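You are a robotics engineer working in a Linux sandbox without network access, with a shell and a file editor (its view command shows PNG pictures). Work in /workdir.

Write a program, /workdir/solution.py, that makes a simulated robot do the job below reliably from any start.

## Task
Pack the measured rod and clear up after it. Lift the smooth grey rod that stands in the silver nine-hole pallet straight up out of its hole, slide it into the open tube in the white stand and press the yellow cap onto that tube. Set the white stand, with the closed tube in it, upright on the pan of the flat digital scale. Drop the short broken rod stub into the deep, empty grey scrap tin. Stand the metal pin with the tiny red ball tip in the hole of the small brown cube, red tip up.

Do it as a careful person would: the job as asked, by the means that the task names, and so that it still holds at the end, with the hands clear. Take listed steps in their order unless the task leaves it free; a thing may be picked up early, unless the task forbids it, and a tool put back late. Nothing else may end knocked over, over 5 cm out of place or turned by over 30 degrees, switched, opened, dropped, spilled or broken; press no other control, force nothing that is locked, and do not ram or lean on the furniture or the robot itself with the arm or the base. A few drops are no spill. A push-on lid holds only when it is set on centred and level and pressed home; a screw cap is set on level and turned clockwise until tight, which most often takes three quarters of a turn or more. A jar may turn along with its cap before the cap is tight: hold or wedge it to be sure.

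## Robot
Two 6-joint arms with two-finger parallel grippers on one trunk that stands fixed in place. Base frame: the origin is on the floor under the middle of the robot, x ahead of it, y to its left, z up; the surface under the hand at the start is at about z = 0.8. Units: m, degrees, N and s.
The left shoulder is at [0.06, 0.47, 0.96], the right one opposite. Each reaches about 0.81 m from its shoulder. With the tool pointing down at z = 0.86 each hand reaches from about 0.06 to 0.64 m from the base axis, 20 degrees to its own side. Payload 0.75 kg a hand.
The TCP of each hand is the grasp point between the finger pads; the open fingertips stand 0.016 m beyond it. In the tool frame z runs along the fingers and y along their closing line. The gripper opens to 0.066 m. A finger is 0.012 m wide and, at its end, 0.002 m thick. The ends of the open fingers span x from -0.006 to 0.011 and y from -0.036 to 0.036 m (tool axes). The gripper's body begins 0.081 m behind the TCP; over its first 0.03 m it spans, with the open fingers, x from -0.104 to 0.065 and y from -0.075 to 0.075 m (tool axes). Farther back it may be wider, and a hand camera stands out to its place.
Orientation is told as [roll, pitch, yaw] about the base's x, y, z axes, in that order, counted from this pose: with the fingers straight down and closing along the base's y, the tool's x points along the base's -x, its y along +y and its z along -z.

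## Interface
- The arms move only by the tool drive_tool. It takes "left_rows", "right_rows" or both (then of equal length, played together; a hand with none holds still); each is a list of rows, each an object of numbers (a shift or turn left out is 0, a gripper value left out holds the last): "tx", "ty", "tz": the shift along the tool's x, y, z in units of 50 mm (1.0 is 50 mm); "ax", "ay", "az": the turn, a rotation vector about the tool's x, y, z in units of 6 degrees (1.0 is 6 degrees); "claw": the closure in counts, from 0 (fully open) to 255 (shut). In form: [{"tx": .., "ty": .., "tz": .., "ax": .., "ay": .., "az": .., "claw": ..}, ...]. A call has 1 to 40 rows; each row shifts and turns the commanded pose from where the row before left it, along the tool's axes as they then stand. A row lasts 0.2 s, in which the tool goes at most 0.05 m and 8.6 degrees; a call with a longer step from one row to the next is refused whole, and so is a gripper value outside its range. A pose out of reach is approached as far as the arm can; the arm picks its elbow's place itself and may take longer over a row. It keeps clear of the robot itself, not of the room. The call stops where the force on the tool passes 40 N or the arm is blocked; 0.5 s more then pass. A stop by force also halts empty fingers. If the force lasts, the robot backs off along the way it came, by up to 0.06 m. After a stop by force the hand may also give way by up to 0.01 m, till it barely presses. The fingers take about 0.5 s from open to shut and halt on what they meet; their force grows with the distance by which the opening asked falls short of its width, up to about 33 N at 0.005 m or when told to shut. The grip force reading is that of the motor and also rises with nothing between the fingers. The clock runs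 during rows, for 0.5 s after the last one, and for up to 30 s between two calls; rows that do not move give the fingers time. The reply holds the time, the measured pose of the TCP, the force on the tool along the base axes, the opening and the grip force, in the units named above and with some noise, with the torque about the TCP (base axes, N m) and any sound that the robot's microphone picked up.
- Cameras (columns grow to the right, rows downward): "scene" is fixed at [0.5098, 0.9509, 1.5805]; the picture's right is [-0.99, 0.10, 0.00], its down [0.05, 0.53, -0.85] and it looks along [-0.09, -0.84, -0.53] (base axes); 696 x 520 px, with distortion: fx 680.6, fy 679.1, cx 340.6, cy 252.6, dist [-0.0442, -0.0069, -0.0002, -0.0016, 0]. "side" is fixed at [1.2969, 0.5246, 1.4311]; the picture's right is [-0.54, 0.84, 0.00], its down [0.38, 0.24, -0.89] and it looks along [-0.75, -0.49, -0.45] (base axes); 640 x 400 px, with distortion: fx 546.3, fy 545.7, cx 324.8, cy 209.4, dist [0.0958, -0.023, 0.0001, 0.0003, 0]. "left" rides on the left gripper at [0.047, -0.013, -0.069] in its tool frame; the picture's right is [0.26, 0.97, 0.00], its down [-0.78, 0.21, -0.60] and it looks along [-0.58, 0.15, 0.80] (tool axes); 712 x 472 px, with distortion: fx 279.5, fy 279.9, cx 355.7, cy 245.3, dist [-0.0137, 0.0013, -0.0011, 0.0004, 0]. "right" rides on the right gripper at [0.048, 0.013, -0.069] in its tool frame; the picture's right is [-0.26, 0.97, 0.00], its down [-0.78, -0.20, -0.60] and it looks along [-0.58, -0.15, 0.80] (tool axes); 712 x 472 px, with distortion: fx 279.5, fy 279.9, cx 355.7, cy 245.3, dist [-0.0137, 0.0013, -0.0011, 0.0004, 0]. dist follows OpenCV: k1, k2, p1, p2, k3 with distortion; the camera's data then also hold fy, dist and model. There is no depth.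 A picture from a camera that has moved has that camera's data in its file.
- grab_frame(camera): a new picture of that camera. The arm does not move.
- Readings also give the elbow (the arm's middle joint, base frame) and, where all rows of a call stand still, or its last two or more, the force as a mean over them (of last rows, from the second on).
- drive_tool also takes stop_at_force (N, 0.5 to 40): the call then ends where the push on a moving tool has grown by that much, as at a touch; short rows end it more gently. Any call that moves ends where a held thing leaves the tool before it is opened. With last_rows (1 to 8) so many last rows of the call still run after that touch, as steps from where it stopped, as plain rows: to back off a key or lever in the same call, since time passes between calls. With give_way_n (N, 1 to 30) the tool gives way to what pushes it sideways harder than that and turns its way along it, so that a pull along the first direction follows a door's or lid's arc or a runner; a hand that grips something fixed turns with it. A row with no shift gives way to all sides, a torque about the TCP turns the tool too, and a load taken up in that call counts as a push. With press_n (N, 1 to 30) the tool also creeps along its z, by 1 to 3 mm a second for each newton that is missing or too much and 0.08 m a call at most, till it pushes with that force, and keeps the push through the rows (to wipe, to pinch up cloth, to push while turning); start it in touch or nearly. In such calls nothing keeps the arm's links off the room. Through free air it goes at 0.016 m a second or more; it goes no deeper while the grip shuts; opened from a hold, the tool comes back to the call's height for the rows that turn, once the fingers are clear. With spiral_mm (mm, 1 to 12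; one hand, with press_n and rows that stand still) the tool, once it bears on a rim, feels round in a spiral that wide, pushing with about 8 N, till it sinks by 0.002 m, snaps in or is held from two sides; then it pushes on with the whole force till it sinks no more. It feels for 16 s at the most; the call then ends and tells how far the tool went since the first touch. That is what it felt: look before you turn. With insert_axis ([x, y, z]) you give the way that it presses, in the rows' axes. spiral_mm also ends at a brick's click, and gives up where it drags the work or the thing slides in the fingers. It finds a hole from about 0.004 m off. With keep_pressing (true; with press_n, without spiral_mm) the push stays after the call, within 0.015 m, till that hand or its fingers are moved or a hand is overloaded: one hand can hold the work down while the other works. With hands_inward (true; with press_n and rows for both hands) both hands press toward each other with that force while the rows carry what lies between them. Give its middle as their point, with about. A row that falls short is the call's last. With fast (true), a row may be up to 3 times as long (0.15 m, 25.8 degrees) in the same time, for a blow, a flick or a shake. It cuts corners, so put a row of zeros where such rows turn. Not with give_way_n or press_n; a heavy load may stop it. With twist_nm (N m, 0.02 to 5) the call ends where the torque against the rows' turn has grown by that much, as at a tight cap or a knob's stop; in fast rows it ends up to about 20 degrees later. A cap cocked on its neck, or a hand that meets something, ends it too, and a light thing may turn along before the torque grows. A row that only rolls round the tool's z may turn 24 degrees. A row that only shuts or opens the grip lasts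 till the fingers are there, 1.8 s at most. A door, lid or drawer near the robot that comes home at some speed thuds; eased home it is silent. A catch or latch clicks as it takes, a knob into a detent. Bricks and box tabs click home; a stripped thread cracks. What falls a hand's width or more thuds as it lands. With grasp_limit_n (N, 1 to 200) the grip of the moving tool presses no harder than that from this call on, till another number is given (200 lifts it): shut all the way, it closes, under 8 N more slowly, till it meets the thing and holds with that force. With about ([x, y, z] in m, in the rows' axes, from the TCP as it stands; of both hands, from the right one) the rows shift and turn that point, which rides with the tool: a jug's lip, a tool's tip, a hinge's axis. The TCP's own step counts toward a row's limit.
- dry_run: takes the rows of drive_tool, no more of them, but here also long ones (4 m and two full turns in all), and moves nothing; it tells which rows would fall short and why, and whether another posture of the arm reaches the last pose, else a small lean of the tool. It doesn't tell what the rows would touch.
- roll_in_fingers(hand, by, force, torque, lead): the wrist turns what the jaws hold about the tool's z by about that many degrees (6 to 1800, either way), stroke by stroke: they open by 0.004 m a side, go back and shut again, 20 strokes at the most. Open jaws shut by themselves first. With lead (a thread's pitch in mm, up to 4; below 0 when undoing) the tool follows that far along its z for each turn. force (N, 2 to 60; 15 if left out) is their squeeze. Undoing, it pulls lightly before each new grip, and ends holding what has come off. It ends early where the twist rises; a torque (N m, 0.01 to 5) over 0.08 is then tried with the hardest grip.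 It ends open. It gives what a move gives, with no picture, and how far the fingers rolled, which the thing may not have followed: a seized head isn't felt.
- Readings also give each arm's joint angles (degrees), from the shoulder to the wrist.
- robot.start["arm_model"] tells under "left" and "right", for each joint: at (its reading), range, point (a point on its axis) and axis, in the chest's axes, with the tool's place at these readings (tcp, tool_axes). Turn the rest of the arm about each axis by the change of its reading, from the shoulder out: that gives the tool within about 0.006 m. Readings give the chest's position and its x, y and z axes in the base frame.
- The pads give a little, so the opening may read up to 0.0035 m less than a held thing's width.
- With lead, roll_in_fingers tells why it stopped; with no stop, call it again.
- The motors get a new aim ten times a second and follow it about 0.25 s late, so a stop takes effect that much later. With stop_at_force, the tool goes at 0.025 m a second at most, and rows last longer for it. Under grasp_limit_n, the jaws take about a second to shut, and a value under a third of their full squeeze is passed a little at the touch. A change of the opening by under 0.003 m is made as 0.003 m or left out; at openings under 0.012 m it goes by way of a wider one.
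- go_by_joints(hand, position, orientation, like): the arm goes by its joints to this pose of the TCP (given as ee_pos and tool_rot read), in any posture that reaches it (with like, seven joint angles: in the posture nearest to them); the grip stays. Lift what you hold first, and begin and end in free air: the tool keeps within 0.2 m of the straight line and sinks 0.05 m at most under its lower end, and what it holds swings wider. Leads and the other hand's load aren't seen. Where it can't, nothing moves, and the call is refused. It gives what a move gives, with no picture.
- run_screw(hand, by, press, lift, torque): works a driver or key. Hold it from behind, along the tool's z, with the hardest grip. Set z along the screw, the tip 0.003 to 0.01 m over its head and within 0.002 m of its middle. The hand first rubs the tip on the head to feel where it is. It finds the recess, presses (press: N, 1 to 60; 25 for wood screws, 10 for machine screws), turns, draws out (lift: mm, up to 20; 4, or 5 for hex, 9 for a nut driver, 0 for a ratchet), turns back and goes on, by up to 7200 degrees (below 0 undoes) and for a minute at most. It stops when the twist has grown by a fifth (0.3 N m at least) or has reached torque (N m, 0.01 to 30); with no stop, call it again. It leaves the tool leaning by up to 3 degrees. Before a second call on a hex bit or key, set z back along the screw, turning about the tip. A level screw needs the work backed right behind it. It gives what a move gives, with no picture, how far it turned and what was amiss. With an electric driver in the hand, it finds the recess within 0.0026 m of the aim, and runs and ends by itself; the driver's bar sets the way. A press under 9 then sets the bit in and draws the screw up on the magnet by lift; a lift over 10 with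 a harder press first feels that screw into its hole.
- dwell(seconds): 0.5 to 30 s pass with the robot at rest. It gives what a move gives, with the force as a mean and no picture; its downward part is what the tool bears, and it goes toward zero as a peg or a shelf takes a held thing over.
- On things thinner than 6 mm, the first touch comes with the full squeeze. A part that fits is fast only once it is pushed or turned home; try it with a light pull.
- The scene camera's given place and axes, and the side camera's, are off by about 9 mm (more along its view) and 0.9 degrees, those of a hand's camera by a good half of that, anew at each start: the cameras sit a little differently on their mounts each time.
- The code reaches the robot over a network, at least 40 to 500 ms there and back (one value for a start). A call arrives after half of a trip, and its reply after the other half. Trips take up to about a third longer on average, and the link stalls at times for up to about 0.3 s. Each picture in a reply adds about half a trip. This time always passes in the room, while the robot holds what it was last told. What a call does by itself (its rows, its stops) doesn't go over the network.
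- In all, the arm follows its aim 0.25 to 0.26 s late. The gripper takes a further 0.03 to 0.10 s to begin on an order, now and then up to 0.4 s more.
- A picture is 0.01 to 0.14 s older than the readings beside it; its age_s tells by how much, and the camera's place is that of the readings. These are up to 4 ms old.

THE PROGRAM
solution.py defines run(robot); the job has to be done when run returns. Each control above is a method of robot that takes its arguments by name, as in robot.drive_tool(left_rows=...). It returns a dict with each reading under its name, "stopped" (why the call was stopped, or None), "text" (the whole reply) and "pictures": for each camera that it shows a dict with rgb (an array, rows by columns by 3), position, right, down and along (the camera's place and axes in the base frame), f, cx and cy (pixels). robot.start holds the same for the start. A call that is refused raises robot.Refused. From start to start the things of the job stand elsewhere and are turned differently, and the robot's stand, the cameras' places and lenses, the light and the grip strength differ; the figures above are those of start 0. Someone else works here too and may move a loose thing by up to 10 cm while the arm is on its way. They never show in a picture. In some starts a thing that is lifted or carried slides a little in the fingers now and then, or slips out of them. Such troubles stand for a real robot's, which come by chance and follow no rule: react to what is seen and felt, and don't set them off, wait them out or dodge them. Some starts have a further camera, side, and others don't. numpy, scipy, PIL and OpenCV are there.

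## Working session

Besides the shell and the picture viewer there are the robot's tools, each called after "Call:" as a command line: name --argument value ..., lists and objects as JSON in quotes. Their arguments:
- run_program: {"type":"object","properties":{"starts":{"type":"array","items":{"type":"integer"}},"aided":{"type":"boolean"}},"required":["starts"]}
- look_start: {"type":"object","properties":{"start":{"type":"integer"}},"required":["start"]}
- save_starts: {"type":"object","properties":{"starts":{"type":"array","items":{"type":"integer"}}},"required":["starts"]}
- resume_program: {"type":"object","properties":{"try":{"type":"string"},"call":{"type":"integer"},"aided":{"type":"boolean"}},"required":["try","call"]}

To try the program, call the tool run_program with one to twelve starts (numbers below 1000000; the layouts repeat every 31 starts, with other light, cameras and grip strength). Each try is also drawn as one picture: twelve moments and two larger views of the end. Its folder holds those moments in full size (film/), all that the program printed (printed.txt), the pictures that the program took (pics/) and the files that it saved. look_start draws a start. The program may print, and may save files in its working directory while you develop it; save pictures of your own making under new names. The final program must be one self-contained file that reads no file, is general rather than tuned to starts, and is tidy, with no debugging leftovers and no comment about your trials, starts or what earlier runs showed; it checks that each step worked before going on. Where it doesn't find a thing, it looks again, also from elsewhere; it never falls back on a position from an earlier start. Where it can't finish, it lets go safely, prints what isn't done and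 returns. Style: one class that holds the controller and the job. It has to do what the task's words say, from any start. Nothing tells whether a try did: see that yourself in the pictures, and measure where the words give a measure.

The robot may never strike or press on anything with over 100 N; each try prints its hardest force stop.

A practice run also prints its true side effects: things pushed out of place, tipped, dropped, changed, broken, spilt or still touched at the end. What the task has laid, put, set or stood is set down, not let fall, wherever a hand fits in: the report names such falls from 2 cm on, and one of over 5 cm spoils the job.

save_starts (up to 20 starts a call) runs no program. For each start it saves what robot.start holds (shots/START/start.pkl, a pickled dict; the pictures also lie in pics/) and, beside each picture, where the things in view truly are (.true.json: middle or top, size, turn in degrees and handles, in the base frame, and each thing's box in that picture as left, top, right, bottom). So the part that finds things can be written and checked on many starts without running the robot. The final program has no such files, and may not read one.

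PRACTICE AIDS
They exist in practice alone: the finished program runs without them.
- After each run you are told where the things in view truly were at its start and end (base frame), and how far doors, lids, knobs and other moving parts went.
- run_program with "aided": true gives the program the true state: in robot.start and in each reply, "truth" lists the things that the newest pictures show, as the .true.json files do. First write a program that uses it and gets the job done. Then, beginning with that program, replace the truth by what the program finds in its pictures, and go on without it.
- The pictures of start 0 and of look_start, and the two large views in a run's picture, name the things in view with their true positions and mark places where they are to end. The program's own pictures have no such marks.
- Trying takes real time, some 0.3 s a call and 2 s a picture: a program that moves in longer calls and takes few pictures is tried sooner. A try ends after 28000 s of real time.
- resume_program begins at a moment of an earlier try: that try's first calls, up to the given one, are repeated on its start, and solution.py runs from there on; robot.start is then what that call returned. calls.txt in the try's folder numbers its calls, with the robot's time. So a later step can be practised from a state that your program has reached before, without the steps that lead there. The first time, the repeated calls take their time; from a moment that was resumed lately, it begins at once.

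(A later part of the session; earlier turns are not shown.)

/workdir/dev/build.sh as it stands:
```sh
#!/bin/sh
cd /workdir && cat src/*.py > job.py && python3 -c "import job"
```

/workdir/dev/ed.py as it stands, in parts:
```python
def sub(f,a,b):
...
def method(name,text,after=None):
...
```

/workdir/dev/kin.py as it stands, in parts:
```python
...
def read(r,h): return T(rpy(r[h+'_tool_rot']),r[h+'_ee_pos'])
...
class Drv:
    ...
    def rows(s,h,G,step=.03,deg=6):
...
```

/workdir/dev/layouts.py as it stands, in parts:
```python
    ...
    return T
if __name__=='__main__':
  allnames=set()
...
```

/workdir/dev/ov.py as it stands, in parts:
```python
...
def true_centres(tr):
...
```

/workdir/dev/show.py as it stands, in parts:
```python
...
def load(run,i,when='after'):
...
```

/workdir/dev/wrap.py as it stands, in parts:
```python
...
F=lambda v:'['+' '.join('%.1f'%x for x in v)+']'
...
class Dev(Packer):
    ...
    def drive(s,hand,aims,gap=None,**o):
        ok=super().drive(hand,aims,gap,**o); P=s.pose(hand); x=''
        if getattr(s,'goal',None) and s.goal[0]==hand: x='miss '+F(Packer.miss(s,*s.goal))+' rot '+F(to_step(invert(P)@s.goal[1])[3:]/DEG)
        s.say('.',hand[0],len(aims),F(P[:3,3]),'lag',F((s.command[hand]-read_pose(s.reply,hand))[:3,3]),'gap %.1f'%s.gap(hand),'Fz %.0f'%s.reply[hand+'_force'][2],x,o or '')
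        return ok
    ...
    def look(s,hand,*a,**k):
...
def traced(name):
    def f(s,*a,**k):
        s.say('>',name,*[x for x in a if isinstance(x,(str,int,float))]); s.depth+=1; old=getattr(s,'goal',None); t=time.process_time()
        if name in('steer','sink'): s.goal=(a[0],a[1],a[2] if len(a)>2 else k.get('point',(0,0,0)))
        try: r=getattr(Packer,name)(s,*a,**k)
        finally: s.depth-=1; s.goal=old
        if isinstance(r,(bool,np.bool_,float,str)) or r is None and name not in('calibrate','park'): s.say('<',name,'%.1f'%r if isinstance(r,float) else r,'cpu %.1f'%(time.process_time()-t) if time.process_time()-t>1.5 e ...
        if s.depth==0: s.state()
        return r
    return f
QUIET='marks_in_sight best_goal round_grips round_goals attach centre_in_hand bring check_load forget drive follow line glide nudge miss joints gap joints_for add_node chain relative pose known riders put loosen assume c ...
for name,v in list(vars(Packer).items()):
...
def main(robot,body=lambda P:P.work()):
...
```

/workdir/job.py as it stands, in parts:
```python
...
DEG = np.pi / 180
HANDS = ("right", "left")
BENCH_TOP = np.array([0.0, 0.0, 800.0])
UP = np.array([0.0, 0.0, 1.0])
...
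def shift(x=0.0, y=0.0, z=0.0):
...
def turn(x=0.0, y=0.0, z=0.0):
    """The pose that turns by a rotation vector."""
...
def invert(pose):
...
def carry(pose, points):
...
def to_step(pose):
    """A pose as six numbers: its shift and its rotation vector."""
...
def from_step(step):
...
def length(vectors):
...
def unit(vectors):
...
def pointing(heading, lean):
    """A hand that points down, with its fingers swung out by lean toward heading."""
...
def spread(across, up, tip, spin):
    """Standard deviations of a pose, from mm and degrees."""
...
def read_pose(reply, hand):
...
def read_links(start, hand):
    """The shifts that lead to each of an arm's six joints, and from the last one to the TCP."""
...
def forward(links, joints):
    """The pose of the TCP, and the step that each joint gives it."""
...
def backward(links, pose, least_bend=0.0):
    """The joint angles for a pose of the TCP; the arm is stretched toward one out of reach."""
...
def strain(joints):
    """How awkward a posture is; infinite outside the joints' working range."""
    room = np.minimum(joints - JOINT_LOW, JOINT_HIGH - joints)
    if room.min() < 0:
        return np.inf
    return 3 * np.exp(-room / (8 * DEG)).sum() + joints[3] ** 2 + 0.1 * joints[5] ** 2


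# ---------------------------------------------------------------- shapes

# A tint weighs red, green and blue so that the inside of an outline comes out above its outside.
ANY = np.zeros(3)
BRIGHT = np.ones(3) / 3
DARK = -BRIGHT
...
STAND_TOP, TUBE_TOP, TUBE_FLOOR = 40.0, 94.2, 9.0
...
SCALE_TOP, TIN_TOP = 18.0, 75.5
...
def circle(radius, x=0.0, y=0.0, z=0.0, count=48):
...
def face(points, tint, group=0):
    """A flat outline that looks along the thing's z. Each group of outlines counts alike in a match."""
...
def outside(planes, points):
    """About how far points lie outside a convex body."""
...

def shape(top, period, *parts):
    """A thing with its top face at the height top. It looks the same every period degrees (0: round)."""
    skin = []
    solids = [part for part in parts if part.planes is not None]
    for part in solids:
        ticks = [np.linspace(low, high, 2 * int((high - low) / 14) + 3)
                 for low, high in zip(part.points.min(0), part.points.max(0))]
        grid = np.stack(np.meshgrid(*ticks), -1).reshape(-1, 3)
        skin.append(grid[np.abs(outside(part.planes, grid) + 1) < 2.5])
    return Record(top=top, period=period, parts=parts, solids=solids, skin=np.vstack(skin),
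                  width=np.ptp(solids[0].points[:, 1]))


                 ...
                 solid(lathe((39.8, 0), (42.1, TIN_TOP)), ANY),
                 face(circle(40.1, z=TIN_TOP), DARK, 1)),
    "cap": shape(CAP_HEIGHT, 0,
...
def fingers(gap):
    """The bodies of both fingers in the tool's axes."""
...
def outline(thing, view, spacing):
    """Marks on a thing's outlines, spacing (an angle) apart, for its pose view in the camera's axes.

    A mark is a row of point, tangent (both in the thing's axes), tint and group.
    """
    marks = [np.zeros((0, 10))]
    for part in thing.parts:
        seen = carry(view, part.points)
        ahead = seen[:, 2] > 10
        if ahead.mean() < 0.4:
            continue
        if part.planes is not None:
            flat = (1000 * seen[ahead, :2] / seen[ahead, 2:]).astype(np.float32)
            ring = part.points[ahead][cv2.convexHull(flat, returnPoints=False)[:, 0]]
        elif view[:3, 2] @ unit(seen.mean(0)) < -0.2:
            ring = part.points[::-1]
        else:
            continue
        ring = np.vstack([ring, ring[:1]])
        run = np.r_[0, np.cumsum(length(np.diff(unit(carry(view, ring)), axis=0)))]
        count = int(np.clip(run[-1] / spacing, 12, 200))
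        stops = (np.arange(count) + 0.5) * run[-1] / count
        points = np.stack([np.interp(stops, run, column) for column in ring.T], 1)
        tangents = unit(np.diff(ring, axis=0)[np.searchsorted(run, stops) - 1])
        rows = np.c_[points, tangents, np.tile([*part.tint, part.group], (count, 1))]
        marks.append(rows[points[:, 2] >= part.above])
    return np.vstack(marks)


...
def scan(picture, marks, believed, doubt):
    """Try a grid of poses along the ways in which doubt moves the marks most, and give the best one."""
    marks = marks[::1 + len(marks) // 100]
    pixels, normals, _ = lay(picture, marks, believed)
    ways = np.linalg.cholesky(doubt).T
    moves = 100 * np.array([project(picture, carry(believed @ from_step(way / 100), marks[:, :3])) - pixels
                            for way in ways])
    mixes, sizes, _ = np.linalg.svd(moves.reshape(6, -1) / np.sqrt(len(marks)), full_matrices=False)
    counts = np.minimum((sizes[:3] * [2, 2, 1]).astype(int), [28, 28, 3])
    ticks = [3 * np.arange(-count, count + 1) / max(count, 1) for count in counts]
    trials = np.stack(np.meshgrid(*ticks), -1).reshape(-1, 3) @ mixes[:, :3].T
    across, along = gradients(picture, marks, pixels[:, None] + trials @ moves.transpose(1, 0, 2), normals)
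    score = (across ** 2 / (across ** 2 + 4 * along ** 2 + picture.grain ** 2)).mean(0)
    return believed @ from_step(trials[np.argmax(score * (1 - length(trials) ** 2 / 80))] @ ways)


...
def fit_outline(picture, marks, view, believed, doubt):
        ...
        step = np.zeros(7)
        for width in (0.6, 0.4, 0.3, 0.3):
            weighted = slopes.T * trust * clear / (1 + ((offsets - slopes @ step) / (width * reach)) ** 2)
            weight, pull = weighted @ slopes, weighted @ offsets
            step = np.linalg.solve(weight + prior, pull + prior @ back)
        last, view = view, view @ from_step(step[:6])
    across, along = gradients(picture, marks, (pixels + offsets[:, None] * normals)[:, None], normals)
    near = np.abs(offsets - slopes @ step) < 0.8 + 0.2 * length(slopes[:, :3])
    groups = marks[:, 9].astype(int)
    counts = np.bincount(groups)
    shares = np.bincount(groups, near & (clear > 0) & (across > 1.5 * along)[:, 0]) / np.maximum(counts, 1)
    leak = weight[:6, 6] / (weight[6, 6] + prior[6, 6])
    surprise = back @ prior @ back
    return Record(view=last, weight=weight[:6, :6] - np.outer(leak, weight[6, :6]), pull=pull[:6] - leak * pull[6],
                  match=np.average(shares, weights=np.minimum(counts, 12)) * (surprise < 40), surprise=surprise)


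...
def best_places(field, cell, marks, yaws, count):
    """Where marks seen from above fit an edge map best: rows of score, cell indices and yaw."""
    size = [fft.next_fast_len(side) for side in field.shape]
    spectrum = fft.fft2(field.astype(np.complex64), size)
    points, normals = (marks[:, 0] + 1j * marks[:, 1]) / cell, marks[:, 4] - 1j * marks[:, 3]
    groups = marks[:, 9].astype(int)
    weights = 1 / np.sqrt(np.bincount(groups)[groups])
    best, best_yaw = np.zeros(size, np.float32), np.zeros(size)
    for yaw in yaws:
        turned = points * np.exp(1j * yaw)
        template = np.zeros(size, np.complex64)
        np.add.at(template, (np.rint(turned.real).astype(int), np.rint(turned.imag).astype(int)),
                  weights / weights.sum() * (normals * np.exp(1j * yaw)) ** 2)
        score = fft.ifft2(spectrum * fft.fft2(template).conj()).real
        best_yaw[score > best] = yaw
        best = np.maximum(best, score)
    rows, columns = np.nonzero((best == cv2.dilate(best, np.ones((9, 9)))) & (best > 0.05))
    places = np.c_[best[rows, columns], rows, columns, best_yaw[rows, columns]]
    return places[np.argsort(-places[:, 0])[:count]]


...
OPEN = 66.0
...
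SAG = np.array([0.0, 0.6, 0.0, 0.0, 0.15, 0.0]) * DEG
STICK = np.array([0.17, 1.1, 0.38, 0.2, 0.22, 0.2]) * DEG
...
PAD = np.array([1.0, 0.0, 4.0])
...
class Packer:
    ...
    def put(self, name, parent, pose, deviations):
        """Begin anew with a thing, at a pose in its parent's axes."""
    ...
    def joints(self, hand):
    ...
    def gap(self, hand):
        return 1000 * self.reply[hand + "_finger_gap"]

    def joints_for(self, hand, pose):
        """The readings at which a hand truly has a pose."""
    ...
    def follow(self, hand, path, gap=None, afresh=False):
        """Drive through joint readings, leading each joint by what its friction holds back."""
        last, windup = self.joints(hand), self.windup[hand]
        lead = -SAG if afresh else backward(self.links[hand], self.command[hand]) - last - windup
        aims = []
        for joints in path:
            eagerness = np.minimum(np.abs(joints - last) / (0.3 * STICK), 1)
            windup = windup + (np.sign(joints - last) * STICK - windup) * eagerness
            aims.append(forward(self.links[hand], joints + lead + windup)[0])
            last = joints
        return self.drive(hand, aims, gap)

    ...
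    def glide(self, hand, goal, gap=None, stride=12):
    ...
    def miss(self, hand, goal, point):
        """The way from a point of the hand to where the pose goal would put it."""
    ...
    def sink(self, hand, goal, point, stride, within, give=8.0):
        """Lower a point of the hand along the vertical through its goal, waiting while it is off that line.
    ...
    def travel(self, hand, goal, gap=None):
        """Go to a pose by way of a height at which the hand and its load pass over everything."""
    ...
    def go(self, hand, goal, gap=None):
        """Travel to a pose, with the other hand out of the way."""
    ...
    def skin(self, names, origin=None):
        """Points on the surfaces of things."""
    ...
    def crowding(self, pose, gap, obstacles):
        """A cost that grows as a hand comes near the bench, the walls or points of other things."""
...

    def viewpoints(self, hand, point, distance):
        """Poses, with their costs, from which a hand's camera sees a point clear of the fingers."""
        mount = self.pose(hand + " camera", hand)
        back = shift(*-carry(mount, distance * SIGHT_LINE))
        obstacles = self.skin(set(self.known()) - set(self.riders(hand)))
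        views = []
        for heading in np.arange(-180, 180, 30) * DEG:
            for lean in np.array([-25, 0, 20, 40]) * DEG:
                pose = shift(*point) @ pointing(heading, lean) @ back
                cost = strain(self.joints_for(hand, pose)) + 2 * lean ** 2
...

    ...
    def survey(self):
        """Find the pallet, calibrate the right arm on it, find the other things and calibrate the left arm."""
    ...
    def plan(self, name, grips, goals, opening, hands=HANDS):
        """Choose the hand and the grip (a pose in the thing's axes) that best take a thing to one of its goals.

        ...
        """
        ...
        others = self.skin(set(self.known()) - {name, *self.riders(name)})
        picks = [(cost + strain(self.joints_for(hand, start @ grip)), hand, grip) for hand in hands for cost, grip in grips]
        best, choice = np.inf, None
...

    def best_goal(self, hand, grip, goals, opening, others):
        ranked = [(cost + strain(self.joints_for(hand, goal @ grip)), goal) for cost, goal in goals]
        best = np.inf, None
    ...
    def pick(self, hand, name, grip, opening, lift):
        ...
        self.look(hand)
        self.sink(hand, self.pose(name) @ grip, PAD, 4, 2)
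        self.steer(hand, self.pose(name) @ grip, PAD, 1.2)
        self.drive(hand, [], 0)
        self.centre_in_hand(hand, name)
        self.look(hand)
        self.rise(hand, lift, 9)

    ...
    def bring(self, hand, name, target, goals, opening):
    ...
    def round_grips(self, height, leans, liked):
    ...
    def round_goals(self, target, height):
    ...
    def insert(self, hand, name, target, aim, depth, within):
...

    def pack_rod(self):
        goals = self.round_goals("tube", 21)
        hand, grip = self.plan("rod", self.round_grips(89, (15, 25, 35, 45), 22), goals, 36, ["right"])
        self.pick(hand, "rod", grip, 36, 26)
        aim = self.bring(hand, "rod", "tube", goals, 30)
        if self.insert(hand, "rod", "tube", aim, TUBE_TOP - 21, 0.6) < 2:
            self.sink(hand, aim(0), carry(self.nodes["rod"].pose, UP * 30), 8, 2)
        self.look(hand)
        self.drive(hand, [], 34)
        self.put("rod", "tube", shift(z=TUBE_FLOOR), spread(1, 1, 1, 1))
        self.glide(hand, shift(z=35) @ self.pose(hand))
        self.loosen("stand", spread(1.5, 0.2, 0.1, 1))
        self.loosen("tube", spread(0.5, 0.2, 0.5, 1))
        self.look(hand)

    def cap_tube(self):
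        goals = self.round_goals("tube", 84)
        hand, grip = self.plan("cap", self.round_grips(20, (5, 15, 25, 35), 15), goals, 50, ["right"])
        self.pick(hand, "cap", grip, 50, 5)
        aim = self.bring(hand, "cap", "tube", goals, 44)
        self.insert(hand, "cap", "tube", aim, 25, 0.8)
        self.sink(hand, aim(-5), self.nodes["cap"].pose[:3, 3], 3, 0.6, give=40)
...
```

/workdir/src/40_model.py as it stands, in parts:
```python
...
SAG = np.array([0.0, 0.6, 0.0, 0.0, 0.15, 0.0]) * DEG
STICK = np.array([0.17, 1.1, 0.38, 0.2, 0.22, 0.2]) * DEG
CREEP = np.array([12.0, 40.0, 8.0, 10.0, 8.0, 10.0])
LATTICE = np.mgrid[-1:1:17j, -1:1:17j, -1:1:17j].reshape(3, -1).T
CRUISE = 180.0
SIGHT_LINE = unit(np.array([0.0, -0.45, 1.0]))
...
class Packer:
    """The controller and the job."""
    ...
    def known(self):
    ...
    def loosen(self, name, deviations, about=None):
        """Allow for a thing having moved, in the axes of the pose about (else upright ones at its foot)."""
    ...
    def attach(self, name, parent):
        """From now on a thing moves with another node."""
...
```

View /workdir/dev/m0.png

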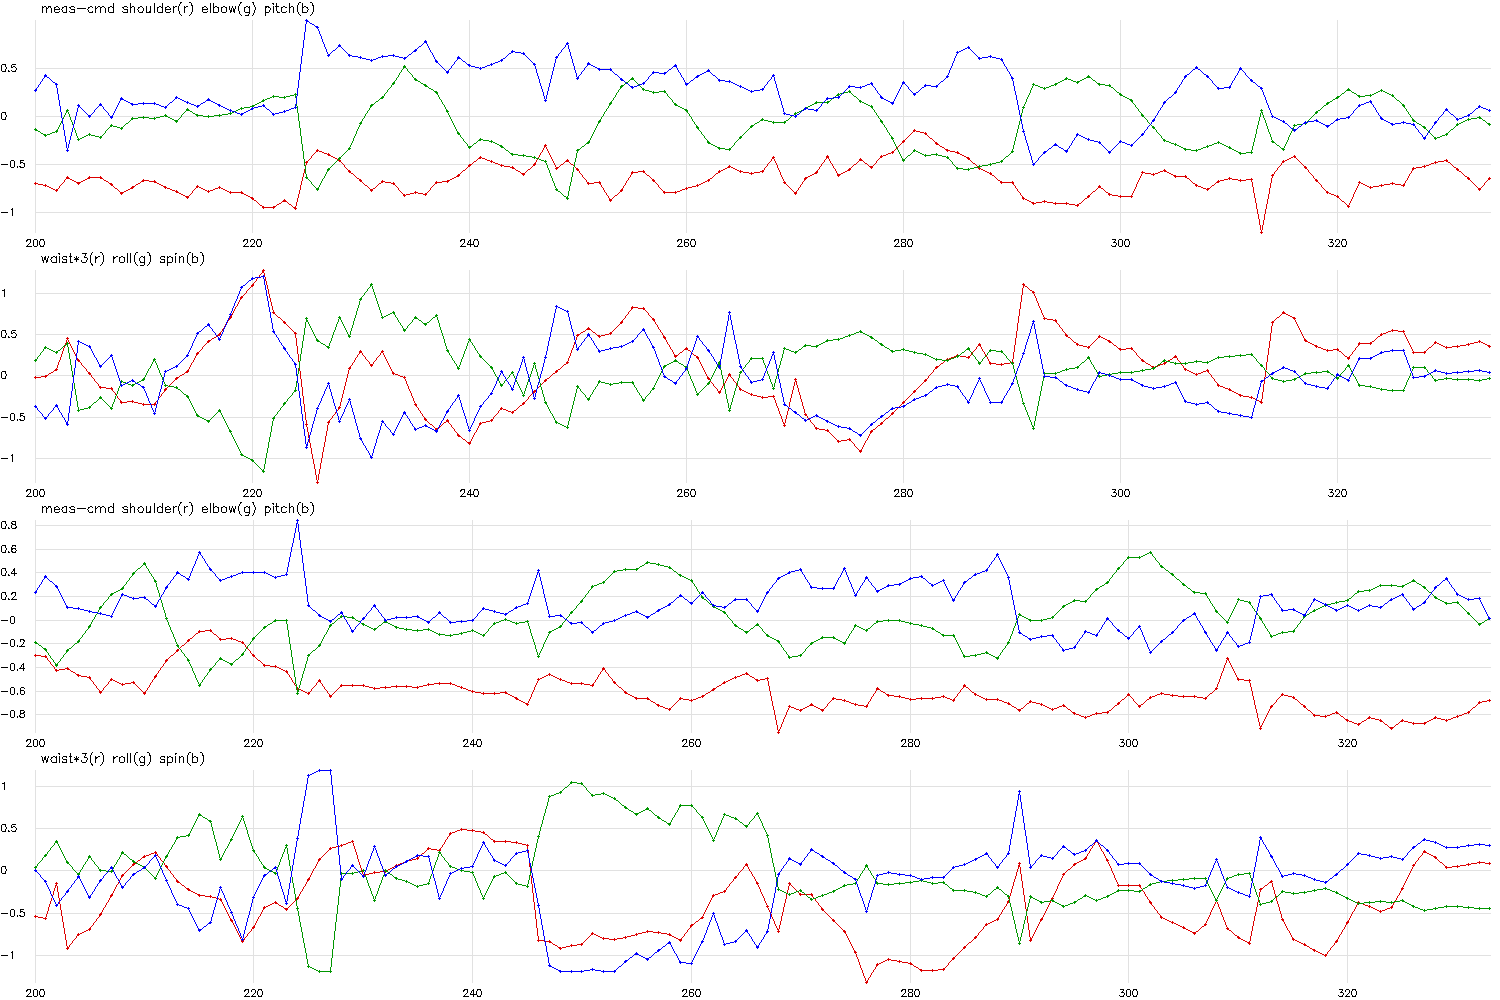

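```bash
cd /workdir
python3 - <<'E'
import sys; sys.path.insert(0,'/workdir/dev')
from ed import *
sub(40,'LATTICE = np.mgrid[-1:1:17j, -1:1:17j, -1:1:17j].reshape(3, -1).T\n','')
sub(40,'STICK = np.array([0.17, 1.1, 0.38, 0.2, 0.22, 0.2]) * DEG','STICK = np.array([0.16, 1.05, 0.36, 0.18, 0.2, 0.18]) * DEG')
sub(50,'np.abs(joints - last) / (0.3 * STICK), 1)','np.abs(joints - last) / NOTICE, 1)')
sub(40,'CREEP = np','NOTICE = np.array([0.06, 0.15, 0.1, 0.2, 0.1, 0.2]) * DEG\nCREEP = np')
sub(10,'''    return 3 * np.exp(-room / (8 * DEG)).sum() + joints[3] ** 2 + 0.1 * joints[5] ** 2
''','''    return 3 * np.exp(-room / (8 * DEG)).sum() + joints[3] ** 2 + 0.1 * joints[5] ** 2


def clumsiness(joints):
    """The same for fine work, which a stretched arm does badly."""
    return strain(joints) + (max(0, 85 - joints[2] / DEG) / 18) ** 2
''')
for m in('nudge','sink','rise'): method(m,'')
method('steer','''
    def steer(self, hand, goal, point=PAD, within=1.2):
        """Correct the hand until the readings show it at a pose nearby."""
        for _ in range(8):
            step = to_step(invert(self.pose(hand)) @ goal)
            if length(self.miss(hand, goal, point) * [1, 1, 0.5]) < within and length(step[3:]) < 1.2 * DEG:
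                return True
            if not self.glide(hand, self.pose(hand) @ from_step(step * (1 if length(step[:3]) > 4 else 0.8))):
                break
        return False

    def slide(self, hand, goal, way, stride, point=PAD, give=8.0):
        """Move a point of the hand along a line to its goal, a stride at a time.

        Ends there, or where the command has gone on by give while the hand stays. Gives the distance left.
        """
        left = least = self.miss(hand, goal, point) @ way
        owed = 0.0
        while left > 0.5 and owed < give:
            pose, ahead = self.pose(hand), np.clip(left, 1, stride)
            aside = to_step(invert(pose) @ shift(*-left * way) @ goal)
            moved = self.glide(hand, shift(*ahead * way) @ pose @ from_step(0.75 * aside), stride=4)
            left = self.miss(hand, goal, point) @ way
            least, owed = (left, 0.0) if left < least - 0.5 * ahead else (least, owed + ahead)
            if not moved:
                break
        return left

    def rise(self, hand, height, stride=8):
        return self.slide(hand, shift(z=height) @ self.pose(hand), UP, stride, give=25) < 2

    def relax(self, hand):
        """Take the push off whatever the hand bears on."""
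        self.drive(hand, [forward(self.links[hand], self.joints(hand) - SAG)[0]])
        self.windup[hand] = np.zeros(6)
''')
sub(50,'''    def viewpoints(self, hand, point, distance):
        """Poses, with their costs, from which a hand's camera sees a point clear of the fingers."""
''','''    def viewpoints(self, hand, point, distance):
        """Poses, with their costs, from which a hand's camera sees a point clear of the fingers."""
''')
method('watch','''
    def watch(self, hand, point):
        """Bring a hand's camera as near to a point as it comes from its own side."""
        reach = point - self.links[hand][0]
        facing = shift(*point) @ pointing(np.arctan2(reach[1], reach[0]), 28 * DEG)
        obstacles = self.skin(self.known())
        for distance in range(220, 520, 20):
            pose = facing @ shift(*-carry(self.pose(hand + " camera", hand), distance * UP))
            if strain(self.joints_for(hand, pose)) + self.crowding(shift(z=-20) @ pose, OPEN + 20, obstacles) < 4:
                return self.travel(hand, pose, OPEN)
        return False
''',after='look_at')
sub(60,'cost + strain(self.joints_for(hand, start @ grip))','cost + clumsiness(self.joints_for(hand, start @ grip))')
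sub(60,'cost + strain(self.joints_for(hand, goal @ grip))','cost + clumsiness(self.joints_for(hand, goal @ grip))')
sub(60,'''        self.sink(hand, self.pose(name) @ grip, PAD, 4, 2)
        self.steer(hand, self.pose(name) @ grip, PAD, 1.2)
''','''        self.slide(hand, self.pose(name) @ grip, -UP, 4)
        self.steer(hand, self.pose(name) @ grip)
''')
sub(60,'self.rise(hand, lift, 9)','self.rise(hand, lift)')
method('check_load','''
    def check_load(self, hand, name, target, cameras=HANDS):
        self.loosen(name, np.array([1.0, 0.1, 1.0, 0.1 * DEG, 1.5 * DEG, 0.1 * DEG]), self.pose(hand))
        self.loosen(target, spread(1, 0.1, 0.1, 1))
        return [self.look(camera) for camera in cameras]
''')
method('insert','''
    def enter(self, hand, name, target, aim, tip, sweep):
        """Bring the foot of the held thing just past the rim of its target, tipped and on a slant."""
        outward = unit(self.pose(hand)[:3, 2] * [1, 1, 0])
        way = unit(sweep * outward - UP)
        tipped = turn(*np.cross(UP, outward) * tip * DEG)

        def at(along, tipping=tipped):
            foot = carry(aim(0), self.foot(name))
            return shift(*foot + along * way) @ tipping @ shift(*-foot) @ aim(0)

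        self.steer(hand, shift(z=14) @ at(-4), self.foot(name), 2)
        self.check_load(hand, name, target)
        self.slide(hand, shift(z=2) @ at(-4), -UP, 3, self.foot(name))
        self.check_load(hand, name, target)
        self.slide(hand, at(-4), -UP, 1, self.foot(name))
        self.slide(hand, at(4), way, 1.2, self.foot(name), give=4)
        foot = carry(self.pose(hand), self.foot(name))
        for share in (0.66, 0.33, 0):
            place = carry(aim(0), self.foot(name))
            self.glide(hand, shift(*foot - UP) @ from_step(share * to_step(tipped)) @ shift(*-place) @ aim(0), stride=2)
        offset = (foot - place) * [1, 1, 0]
        return self.slide(hand, shift(*offset / 2) @ aim(-6), -UP, 2, self.foot(name), give=5) < 3

    def foot(self, name):
        return self.nodes[name].pose[:3, 3]
''')
sub(20,'''def shape(top, period, *parts):
''','''def shape(top, period, *parts, mouth=0.0):
''')
sub(20,'''        skin.append(grid[np.abs(outside(part.planes, grid) + 1) < 2.5])
''','''        skin.append(grid[(np.abs(outside(part.planes, grid) + 1) < 2.5) & (length(grid[:, :2]) >= mouth)])
''')
sub(20,'face(circle(40.1, z=TIN_TOP), DARK, 1)),','face(circle(40.1, z=TIN_TOP), DARK, 1), mouth=38),')
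sub(30,'''        marks.append(rows[points[:, 2] >= part.above])
''','''        if part is thing.parts[0] and thing.width < 30:
            rows[np.abs(tangents[:, 2]) < 0.7, 9] = 2
        marks.append(rows[points[:, 2] >= part.above])
''')
sub(30,'''    score = (across ** 2 / (across ** 2 + 4 * along ** 2 + picture.grain ** 2)).mean(0)
''','''    score = worth(marks) @ (across ** 2 / (across ** 2 + 4 * along ** 2 + picture.grain ** 2))
''')
sub(30,'''    groups = marks[:, 9].astype(int)
    weights = 1 / np.sqrt(np.bincount(groups)[groups])
''','')
sub(30,'weights / weights.sum() * (normals','worth(marks) * (normals')
method('worth','''
def worth(marks):
    """Weights for marks, such that small groups are not drowned by large ones."""
    groups = marks[:, 9].astype(int)
    weights = 1 / np.sqrt(np.bincount(groups)[groups])
    return weights / weights.sum()
''',after='outline')
method('pack_rod','''
    def pack_rod(self):
        goals = self.round_goals("tube", 21)
        hand, grip = self.plan("rod", self.round_grips(89, range(15, 55, 5), 35), goals, 36, ["right"])
        self.pick(hand, "rod", grip, 36, 26)
        aim = self.bring(hand, "rod", "tube", goals, 30)
        depth = TUBE_TOP - 21
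        self.go(hand, aim(depth + 30))
        self.watch("left", carry(self.pose("tube"), UP * TUBE_TOP))
        if self.enter(hand, "rod", "tube", lambda above: aim(depth + above), 0, 0):
            self.slide(hand, aim(0), -UP, 10, self.foot("rod"), 15)
        self.check_load(hand, "rod", "tube")
        self.relax(hand)
        self.drive(hand, [], 34)
        self.put("rod", "tube", shift(z=TUBE_FLOOR), spread(1, 1, 1, 1))
        self.glide(hand, shift(z=35) @ self.pose(hand))
        self.loosen("stand", spread(1.5, 0.2, 0.1, 1))
        self.loosen("tube", spread(0.5, 0.2, 0.5, 1))
        self.look(hand)
        self.look("left")
''')
E
dev/build.sh
python3 - <<'E'
s=open('/workdir/dev/wrap.py').read()
s=s.replace("if name in('steer','sink'): s.goal=(a[0],a[1],a[2] if len(a)>2 else k.get('point',(0,0,0)))","if name in('steer','slide'): i=2 if name=='steer' else 4; s.goal=(a[0],a[1],a[i] if len(a)>i else k.get('point',PAD))")
s=s.replace("QUIET='","QUIET='aim_at foot rise ")
s=s.replace("x='miss '+F(Packer.miss(s,*s.goal))+","x='miss '+F(Packer.miss(s,*s.goal)@turn(z=s.joints(hand)[0])[:3,:3])+")
open('/workdir/dev/wrap.py','w').write(s)
E
cat > solution.py <<'E'
import sys; sys.path.insert(0,'/workdir/dev')
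from wrap import *
def body(self):
    self.survey(); self.pack_rod()
    goals = self.round_goals("tube", TUBE_TOP)
    hand, grip = self.plan("cap", self.round_grips(19, range(5,50,5), 30), goals, 50, ["right"])
    self.pick(hand, "cap", grip, 50, 5)
    aim = self.bring(hand, "cap", "tube", goals, 44)
    self.go(hand, aim(45))
    self.watch("left", carry(self.pose("tube"), UP * TUBE_TOP))
    for i in range(4):
        if self.enter(hand,"cap","tube",aim,9,-1): break
        self.check_load(hand,'cap','tube'); self.relax(hand); self.rise(hand,10)
    self.check_load(hand,'cap','tube')
    for i in range(8):
        self.slide(hand,aim(-25),-UP,3,self.foot('cap'),give=9)
        if self.reply['right_force'][2]>28: break
    self.check_load(hand,'cap','tube')
    self.relax(hand)
    self.check_load(hand,'cap','tube')
    self.rise(hand,6,3)
    self.check_load(hand,'cap','tube')
    self.slide(hand,aim(-25),-UP,3,self.foot('cap'),give=6)
    self.relax(hand); self.attach('cap','tube'); self.drive(hand,[],50)
    self.glide(hand, shift(z=35) @ self.pose(hand)); self.look(hand); self.look('left')
def run(robot): main(robot,body)
E
cat dev/fake.py | head -40
```

```text
"smoke test with an ideal arm and a still picture"
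import sys,os,pickle; sys.path[:0]=['/workdir','/workdir/dev']
os.makedirs('/tmp/fake',exist_ok=True); os.chdir('/tmp/fake')
from wrap import *
d=pickle.load(open('/workdir/runs/004_start22/data.pkl','rb'))
class R:
    start=d['start']; Refused=KeyError
    def __init__(s): s.p={h:read_pose(s.start,h) for h in HANDS}; s.r={k:v for k,v in s.start.items() if k not in('pictures','arm_model')}
    def grab_frame(s,camera): return {'pictures':{camera:d['shots'][0]['pic']}}
    def drive_tool(s,**k):
        for h in HANDS:
            for r in k.get(h+'_rows',[]):
                s.p[h]=s.p[h]@from_step(np.array([r.get(a,0) for a in('tx','ty','tz','ax','ay','az')])*np.repeat([50,6*DEG],3))
            s.r={**s.r,h+'_ee_pos':(s.p[h][:3,3]+BENCH_TOP)/1e3,h+'_tool_rot':Rotation.from_matrix((s.p[h]@turn(y=np.pi))[:3,:3]).as_euler('xyz',degrees=True)}
        return s.r
main(R())
```

```bash
cd /workdir && ls shots/0 shots/0/pics | head -20; cat dev/layouts.py | head -20; cat > dev/fake.py <<'E'
"smoke test with an ideal arm; the model comes from saved truth and every look succeeds: fake.py start"
import sys,os,pickle,json,glob; sys.path[:0]=['/workdir','/workdir/dev']
os.makedirs('/tmp/fake',exist_ok=True); os.chdir('/tmp/fake')
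import wrap; from wrap import *
def truth(n):
    T=[]
    for f in glob.glob('/workdir/shots/%d/**/*.true.json'%n,recursive=True):
        j=json.load(open(f)); T+=j if isinstance(j,list) else j['things']
    return T
def fill(P,n):
    c=true_centres(truth(n)); s=spread(.2,.2,.1,.1); t=c.get('tube',c.get('stand'))
    for k,o in dict(pallet=(-73,-168),scale=(20,150),stand=(0,0),cube=(-180,-50),cap=(-130,20),tin=(-150,250),stub=(-120,90)).items(): P.put(k,None,shift(*(c[k][:2] if k in c else t[:2]+o)),s)
    P.put('tube','stand',np.eye(4),s); P.put('rod','pallet',shift(42,42,44),s); P.put('pin',None,shift(t[0]-95,t[1]-131-44,69)@turn(x=-np.pi/2),s)
class R:
    Refused=KeyError
    def __init__(s,n):
        s.start=pickle.load(open('/workdir/shots/%d/start.pkl'%n,'rb')); s.p={h:read_pose(s.start,h) for h in HANDS}; s.r={k:v for k,v in s.start.items() if k not in('pictures','arm_model')}
        s.L={h:read_links(s.start,h) for h in HANDS}; s.q={h:backward(s.L[h],s.p[h])+SAG for h in HANDS}
    def drive_tool(s,**k):
        for h in HANDS:
            for r in k.get(h+'_rows',[]):
                s.p[h]=s.p[h]@from_step(np.array([r.get(a,0) for a in('tx','ty','tz','ax','ay','az')])*np.repeat([50,6*DEG],3))
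                c=backward(s.L[h],s.p[h])+SAG; s.q[h]=np.clip(s.q[h],c-STICK,c+STICK)
                if 'claw' in r: s.r[h+'_finger_gap']=.066*(1-r['claw']/255)
            p=forward(s.L[h],s.q[h])[0]
            s.r={**s.r,h+'_ee_pos':(p[:3,3]+BENCH_TOP)/1e3,h+'_tool_rot':Rotation.from_matrix((p@turn(y=np.pi))[:3,:3]).as_euler('xyz',degrees=True)}
        return s.r
if __name__=='__main__':
    n=int(sys.argv[1]); Dev.survey=lambda s:fill(s,n)
    Dev.look=lambda s,hand,*a,**k:Record(hand=hand,seen=set(s.known()),missed=set(),fits={k:Record(match=1,shown=1,surprise=0) for k in s.known()})
    import solution; solution.run(R(n))
E
python3 dev/fake.py 7; tail -3 /tmp/fake/log.txt | cut -c1-200
```

```text
shots/0:
pics
start.pkl

shots/0/pics:
000_left.json
000_left.png
000_left.true.json
000_right.json
000_right.png
000_right.true.json
000_scene.json
000_scene.png
000_scene.true.json
000_side.json
000_side.png
000_side.true.json
import json,glob,pickle
names=['carbide rod blank','aluminium rod pallet','ruby tipped master pin','master pin stand','tube stand','packing tube','tube cap','broken rod stub','flat digital scale','flat digital scale pan','carbide scrap tin','oil felt tin']
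def truth(s):
    T={}
    for f in glob.glob(f'shots/{s}/pics/*.true.json'):
        for t in json.load(open(f))['things']: T[t['name']]=t
    return T
if __name__=='__main__':
  allnames=set()
  for n in names:
    print(n)
    for s in range(40):
        T=truth(s); allnames|=set(T)
        t=T.get(n)
        if t: print('  ',s,t.get('centre',t.get('top')),t['size'],t['yaw'],t.get('tilt'))
        else: print('  ',s,'none')
  print(allnames)
 84 . r 0 [598.4 -91.9 91.2] lag [0.8 0.7 7.2] gap 50.0 Fz 1  
 85 . r 3 [598.4 -91.9 126.2] lag [1.3 1.4 21.5] gap 50.0 Fz 1  
 85 END t 0.0 cpu 1
```

Call:
run_program --starts '[7,22,27]' --aided true

```text
start 7: the program ran to its end; ended at 281 s after 175 calls; force stops 2, the hardest at 40 N; side effects: none; picture: runs/015_start7/film.png
truly, at the start (base frame, m): carbide rod blank middle [0.569, -0.217, 0.894], turned -180.0 degrees; yellow cap packing tube top [0.6, -0.091, 0.809], turned -180.0 degrees; packing tube middle [0.6, -0.091, 0.85], turned -180.0 degrees; tube stand middle [0.6, -0.091, 0.82], turned -180.0 degrees; flat digital scale pan top [0.638, 0.059, 0.818], turned -90.0 degrees; broken rod stub middle [0.509, -0.059, 0.815], turned -53.0 degrees; carbide scrap tin middle [0.427, 0.215, 0.838], turned -166.0 degrees; ruby tipped master pin middle [0.505, -0.221, 0.869], turned -180.0 degrees; master pin stand bore top [0.42, -0.141, 0.808], turned -180.0 degrees; master pin stand middle [0.42, -0.141, 0.82], turned -180.0 degrees; aluminium rod pallet middle [0.532, -0.259, 0.833], turned -180.0 degrees; tube cap middle [0.47, -0.071, 0.814], turned -180.0 degrees; flat digital scale tare button middle [0.534, 0.004, 0.819], slid to -0.0 (shut 0.0, open 0.002); oil felt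 tin middle [0.43, 0.339, 0.808], turned -180.0 degrees; flat digital scale middle [0.62, 0.059, 0.809], turned -90.0 degrees
truly, at the end (base frame, m): carbide rod blank middle [0.601, -0.089, 0.86], turned -133.0 degrees; yellow cap packing tube top [0.601, -0.088, 0.809], turned -177.0 degrees; packing tube middle [0.601, -0.088, 0.85], turned -177.0 degrees; tube stand middle [0.601, -0.089, 0.82], turned -180.0 degrees; flat digital scale pan top [0.638, 0.059, 0.818], turned -90.0 degrees; broken rod stub middle [0.509, -0.059, 0.815], turned -53.0 degrees; carbide scrap tin middle [0.427, 0.215, 0.838], turned -166.0 degrees; ruby tipped master pin middle [0.504, -0.221, 0.869], turned 180.0 degrees; master pin stand bore top [0.42, -0.141, 0.808], turned -180.0 degrees; tube cap middle [0.601, -0.088, 0.901], turned -128.0 degrees; flat digital scale tare button middle [0.534, 0.004, 0.819], slid to -0.0 (shut 0.0, open 0.002); flat digital scale middle [0.62, 0.059, 0.809], turned -90.0 degrees; aluminium rod pallet middle [0.532, -0.259, 0.833], turned 180.0 degrees; master pin stand middle [0.42, -0.141, 0.82], turned -180.0 degrees; steel setting block middle [0.832, -0.132, 0.811], turned -180.0 degrees; oil felt tin middle [0.43, 0.339, 0.808], turned -180.0 degrees
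truly, parts that move: flat digital scale tare button slides from 0 (shut) to 2 (open) mm: -0 at the start, -0 to -0 on the way, -0 at the end; ink pad lid turns from 0 (shut) to 180 (open) degrees: 180 at the start, 180 to 180 on the way, 180 at the end; machine hatch door slides from 0 (shut) to 370 (open) mm: 0 at the start, 0 to 0 on the way, 0 at the end; chuck jaw slides from 0 (shut) to 3 (open) mm: -0 at the start, -0 to -0 on the way, -0 at the end; measuring spindle turns from 0 (shut) to 360 (open) degrees: 0 at the start, 0 to 0 on the way, 0 at the end

start 22: the program ran to its end; ended at 245 s after 161 calls; force stops 0; side effects: none; picture: runs/015_start22/film.png
truly, at the start (base frame, m): carbide rod blank middle [0.469, -0.26, 0.894], turned -180.0 degrees; yellow cap packing tube top [0.5, -0.134, 0.809], turned -180.0 degrees; packing tube middle [0.5, -0.134, 0.85], turned -180.0 degrees; tube stand middle [0.5, -0.134, 0.82], turned -180.0 degrees; flat digital scale pan top [0.538, 0.016, 0.818], turned -90.0 degrees; broken rod stub middle [0.372, -0.007, 0.815], turned 145.0 degrees; carbide scrap tin middle [0.338, 0.123, 0.838], turned 28.0 degrees; ruby tipped master pin middle [0.405, -0.264, 0.869], turned -180.0 degrees; master pin stand bore top [0.32, -0.184, 0.808], turned -180.0 degrees; aluminium rod pallet middle [0.432, -0.302, 0.833], turned -180.0 degrees; master pin stand middle [0.32, -0.184, 0.82], turned -180.0 degrees; tube cap middle [0.37, -0.114, 0.814], turned -180.0 degrees; flat digital scale tare button middle [0.434, -0.039, 0.819], slid to -0.0 (shut 0.0, open 0.002); oil felt tin middle [0.33, 0.296, 0.808], turned -180.0 degrees; flat digital scale middle [0.52, 0.016, 0.809], turned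 -90.0 degrees; felt oiling block middle [0.34, 0.416, 0.812], turned -165.0 degrees
truly, at the end (base frame, m): carbide rod blank middle [0.503, -0.132, 0.86], turned 168.0 degrees; yellow cap packing tube top [0.502, -0.132, 0.809], turned -164.0 degrees; packing tube middle [0.502, -0.132, 0.85], turned -164.0 degrees; tube stand middle [0.502, -0.133, 0.82], turned -180.0 degrees; flat digital scale pan top [0.538, 0.016, 0.818], turned -90.0 degrees; broken rod stub middle [0.372, -0.007, 0.815], turned 145.0 degrees; carbide scrap tin middle [0.338, 0.123, 0.838], turned 28.0 degrees; ruby tipped master pin middle [0.404, -0.264, 0.869], turned 180.0 degrees; master pin stand bore top [0.32, -0.184, 0.808], turned -180.0 degrees; tube cap middle [0.502, -0.132, 0.901], turned -112.0 degrees; flat digital scale tare button middle [0.434, -0.039, 0.819], slid to -0.0 (shut 0.0, open 0.002); flat digital scale middle [0.52, 0.016, 0.809], turned -90.0 degrees; aluminium rod pallet middle [0.432, -0.302, 0.833], turned 180.0 degrees; master pin stand middle [0.32, -0.184, 0.82], turned -180.0 degrees; steel setting block middle [0.732, -0.182, 0.811], turned -180.0 degrees; oil felt tin middle [0.33, 0.296, 0.808], turned -180.0 degrees
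truly, parts that move: flat digital scale tare button slides from 0 (shut) to 2 (open) mm: -0 at the start, -0 to -0 on the way, -0 at the end; ink pad lid turns from 0 (shut) to 180 (open) degrees: 180 at the start, 180 to 180 on the way, 180 at the end; machine hatch door slides from 0 (shut) to 370 (open) mm: 0 at the start, 0 to 0 on the way, 0 at the end

start 27: the program ran to its end; ended at 357 s after 260 calls; force stops 0; side effects: none; picture: runs/015_start27/film.png
truly, at the start (base frame, m): carbide rod blank middle [0.469, -0.437, 0.894], turned -180.0 degrees; yellow cap packing tube top [0.5, -0.311, 0.809], turned -180.0 degrees; packing tube middle [0.5, -0.311, 0.85], turned -180.0 degrees; tube stand middle [0.5, -0.311, 0.82], turned -180.0 degrees; flat digital scale pan top [0.538, -0.161, 0.818], turned -90.0 degrees; broken rod stub middle [0.33, -0.171, 0.815], turned 180.0 degrees; carbide scrap tin middle [0.393, 0.002, 0.838], turned -131.0 degrees; ruby tipped master pin middle [0.405, -0.441, 0.869], turned -180.0 degrees; master pin stand bore top [0.32, -0.361, 0.808], turned -180.0 degrees; aluminium rod pallet middle [0.432, -0.479, 0.833], turned -180.0 degrees; machine hatch door middle [0.34, -0.645, 1.366], slid to 0.0 (shut 0.0, open 0.37); rubber stamp middle [0.35, 0.55, 0.839], turned -100.0 degrees; master pin stand middle [0.32, -0.361, 0.82], turned -180.0 degrees; bench brush middle [0.567, 0.497, 0.822], turned -160.0 degrees; chuck jaw middle [0.3, -0.807, 1.145], slid to -0.0 (shut 0.0, open 0.003); tube cap middle [0.37, -0.291, 0.814], turned -180.0 degrees
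truly, at the end (base frame, m): carbide rod blank middle [0.503, -0.311, 0.86], turned 167.0 degrees; yellow cap packing tube top [0.502, -0.311, 0.809], turned 175.0 degrees; packing tube middle [0.502, -0.311, 0.85], turned 175.0 degrees; tube stand middle [0.502, -0.31, 0.82], turned -180.0 degrees; flat digital scale pan top [0.538, -0.161, 0.818], turned -90.0 degrees; broken rod stub middle [0.33, -0.171, 0.815], turned 180.0 degrees; carbide scrap tin middle [0.393, 0.002, 0.838], turned -131.0 degrees; ruby tipped master pin middle [0.404, -0.441, 0.869], turned 180.0 degrees; master pin stand bore top [0.32, -0.361, 0.808], turned -180.0 degrees; tube cap middle [0.499, -0.313, 0.907], turned -107.0 degrees; flat digital scale tare button middle [0.434, -0.216, 0.819], slid to -0.0 (shut 0.0, open 0.002); flat digital scale middle [0.52, -0.161, 0.809], turned -90.0 degrees; aluminium rod pallet middle [0.432, -0.479, 0.833], turned 180.0 degrees; master pin stand middle [0.32, -0.361, 0.82], turned -180.0 degrees; oil felt tin middle [0.33, 0.119, 0.808], turned -180.0 degrees; steel setting block middle [0.732, -0.132, 0.811], turned -180.0 degrees
truly, parts that move: machine hatch door slides from 0 (shut) to 370 (open) mm: 0 at the start, 0 to 0 on the way, 0 at the end; chuck jaw slides from 0 (shut) to 3 (open) mm: -0 at the start, -0 to -0 on the way, -0 at the end; flat digital scale tare button slides from 0 (shut) to 2 (open) mm: -0 at the start, -0 to -0 on the way, -0 at the end
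```

```bash
cd /workdir; for s in 7 22 27; do grep -h "< enter\|STOP\|NOTE\|END\|Error\|< watch" runs/015_start$s/log.txt | cut -c1-160; echo; done
```

```text
 55   STOPPED stopped in row 20 (left hand): the force on the tool passed its limit at 40 N (the readings are from after the stop); the commanded pose is now th
 55  < watch False 
 74  < enter True 
102  STOPPED stopped in row 20 (left hand): the force on the tool passed its limit at 40 N (the readings are from after the stop); the commanded pose is now the
102 < watch False 
127 < enter True 
134  NOTE heard snap
175 END t 280.6 cpu 16

 56  < watch True 
 75  < enter True 
102 < watch True 
126 < enter True 
161 END t 244.8 cpu 12

 56  < watch True 
 75  < enter True 
102 < watch True 
127 < enter False 
156 < enter False 
183 < enter False 
217 < enter False 
260 END t 356.6 cpu 15
```

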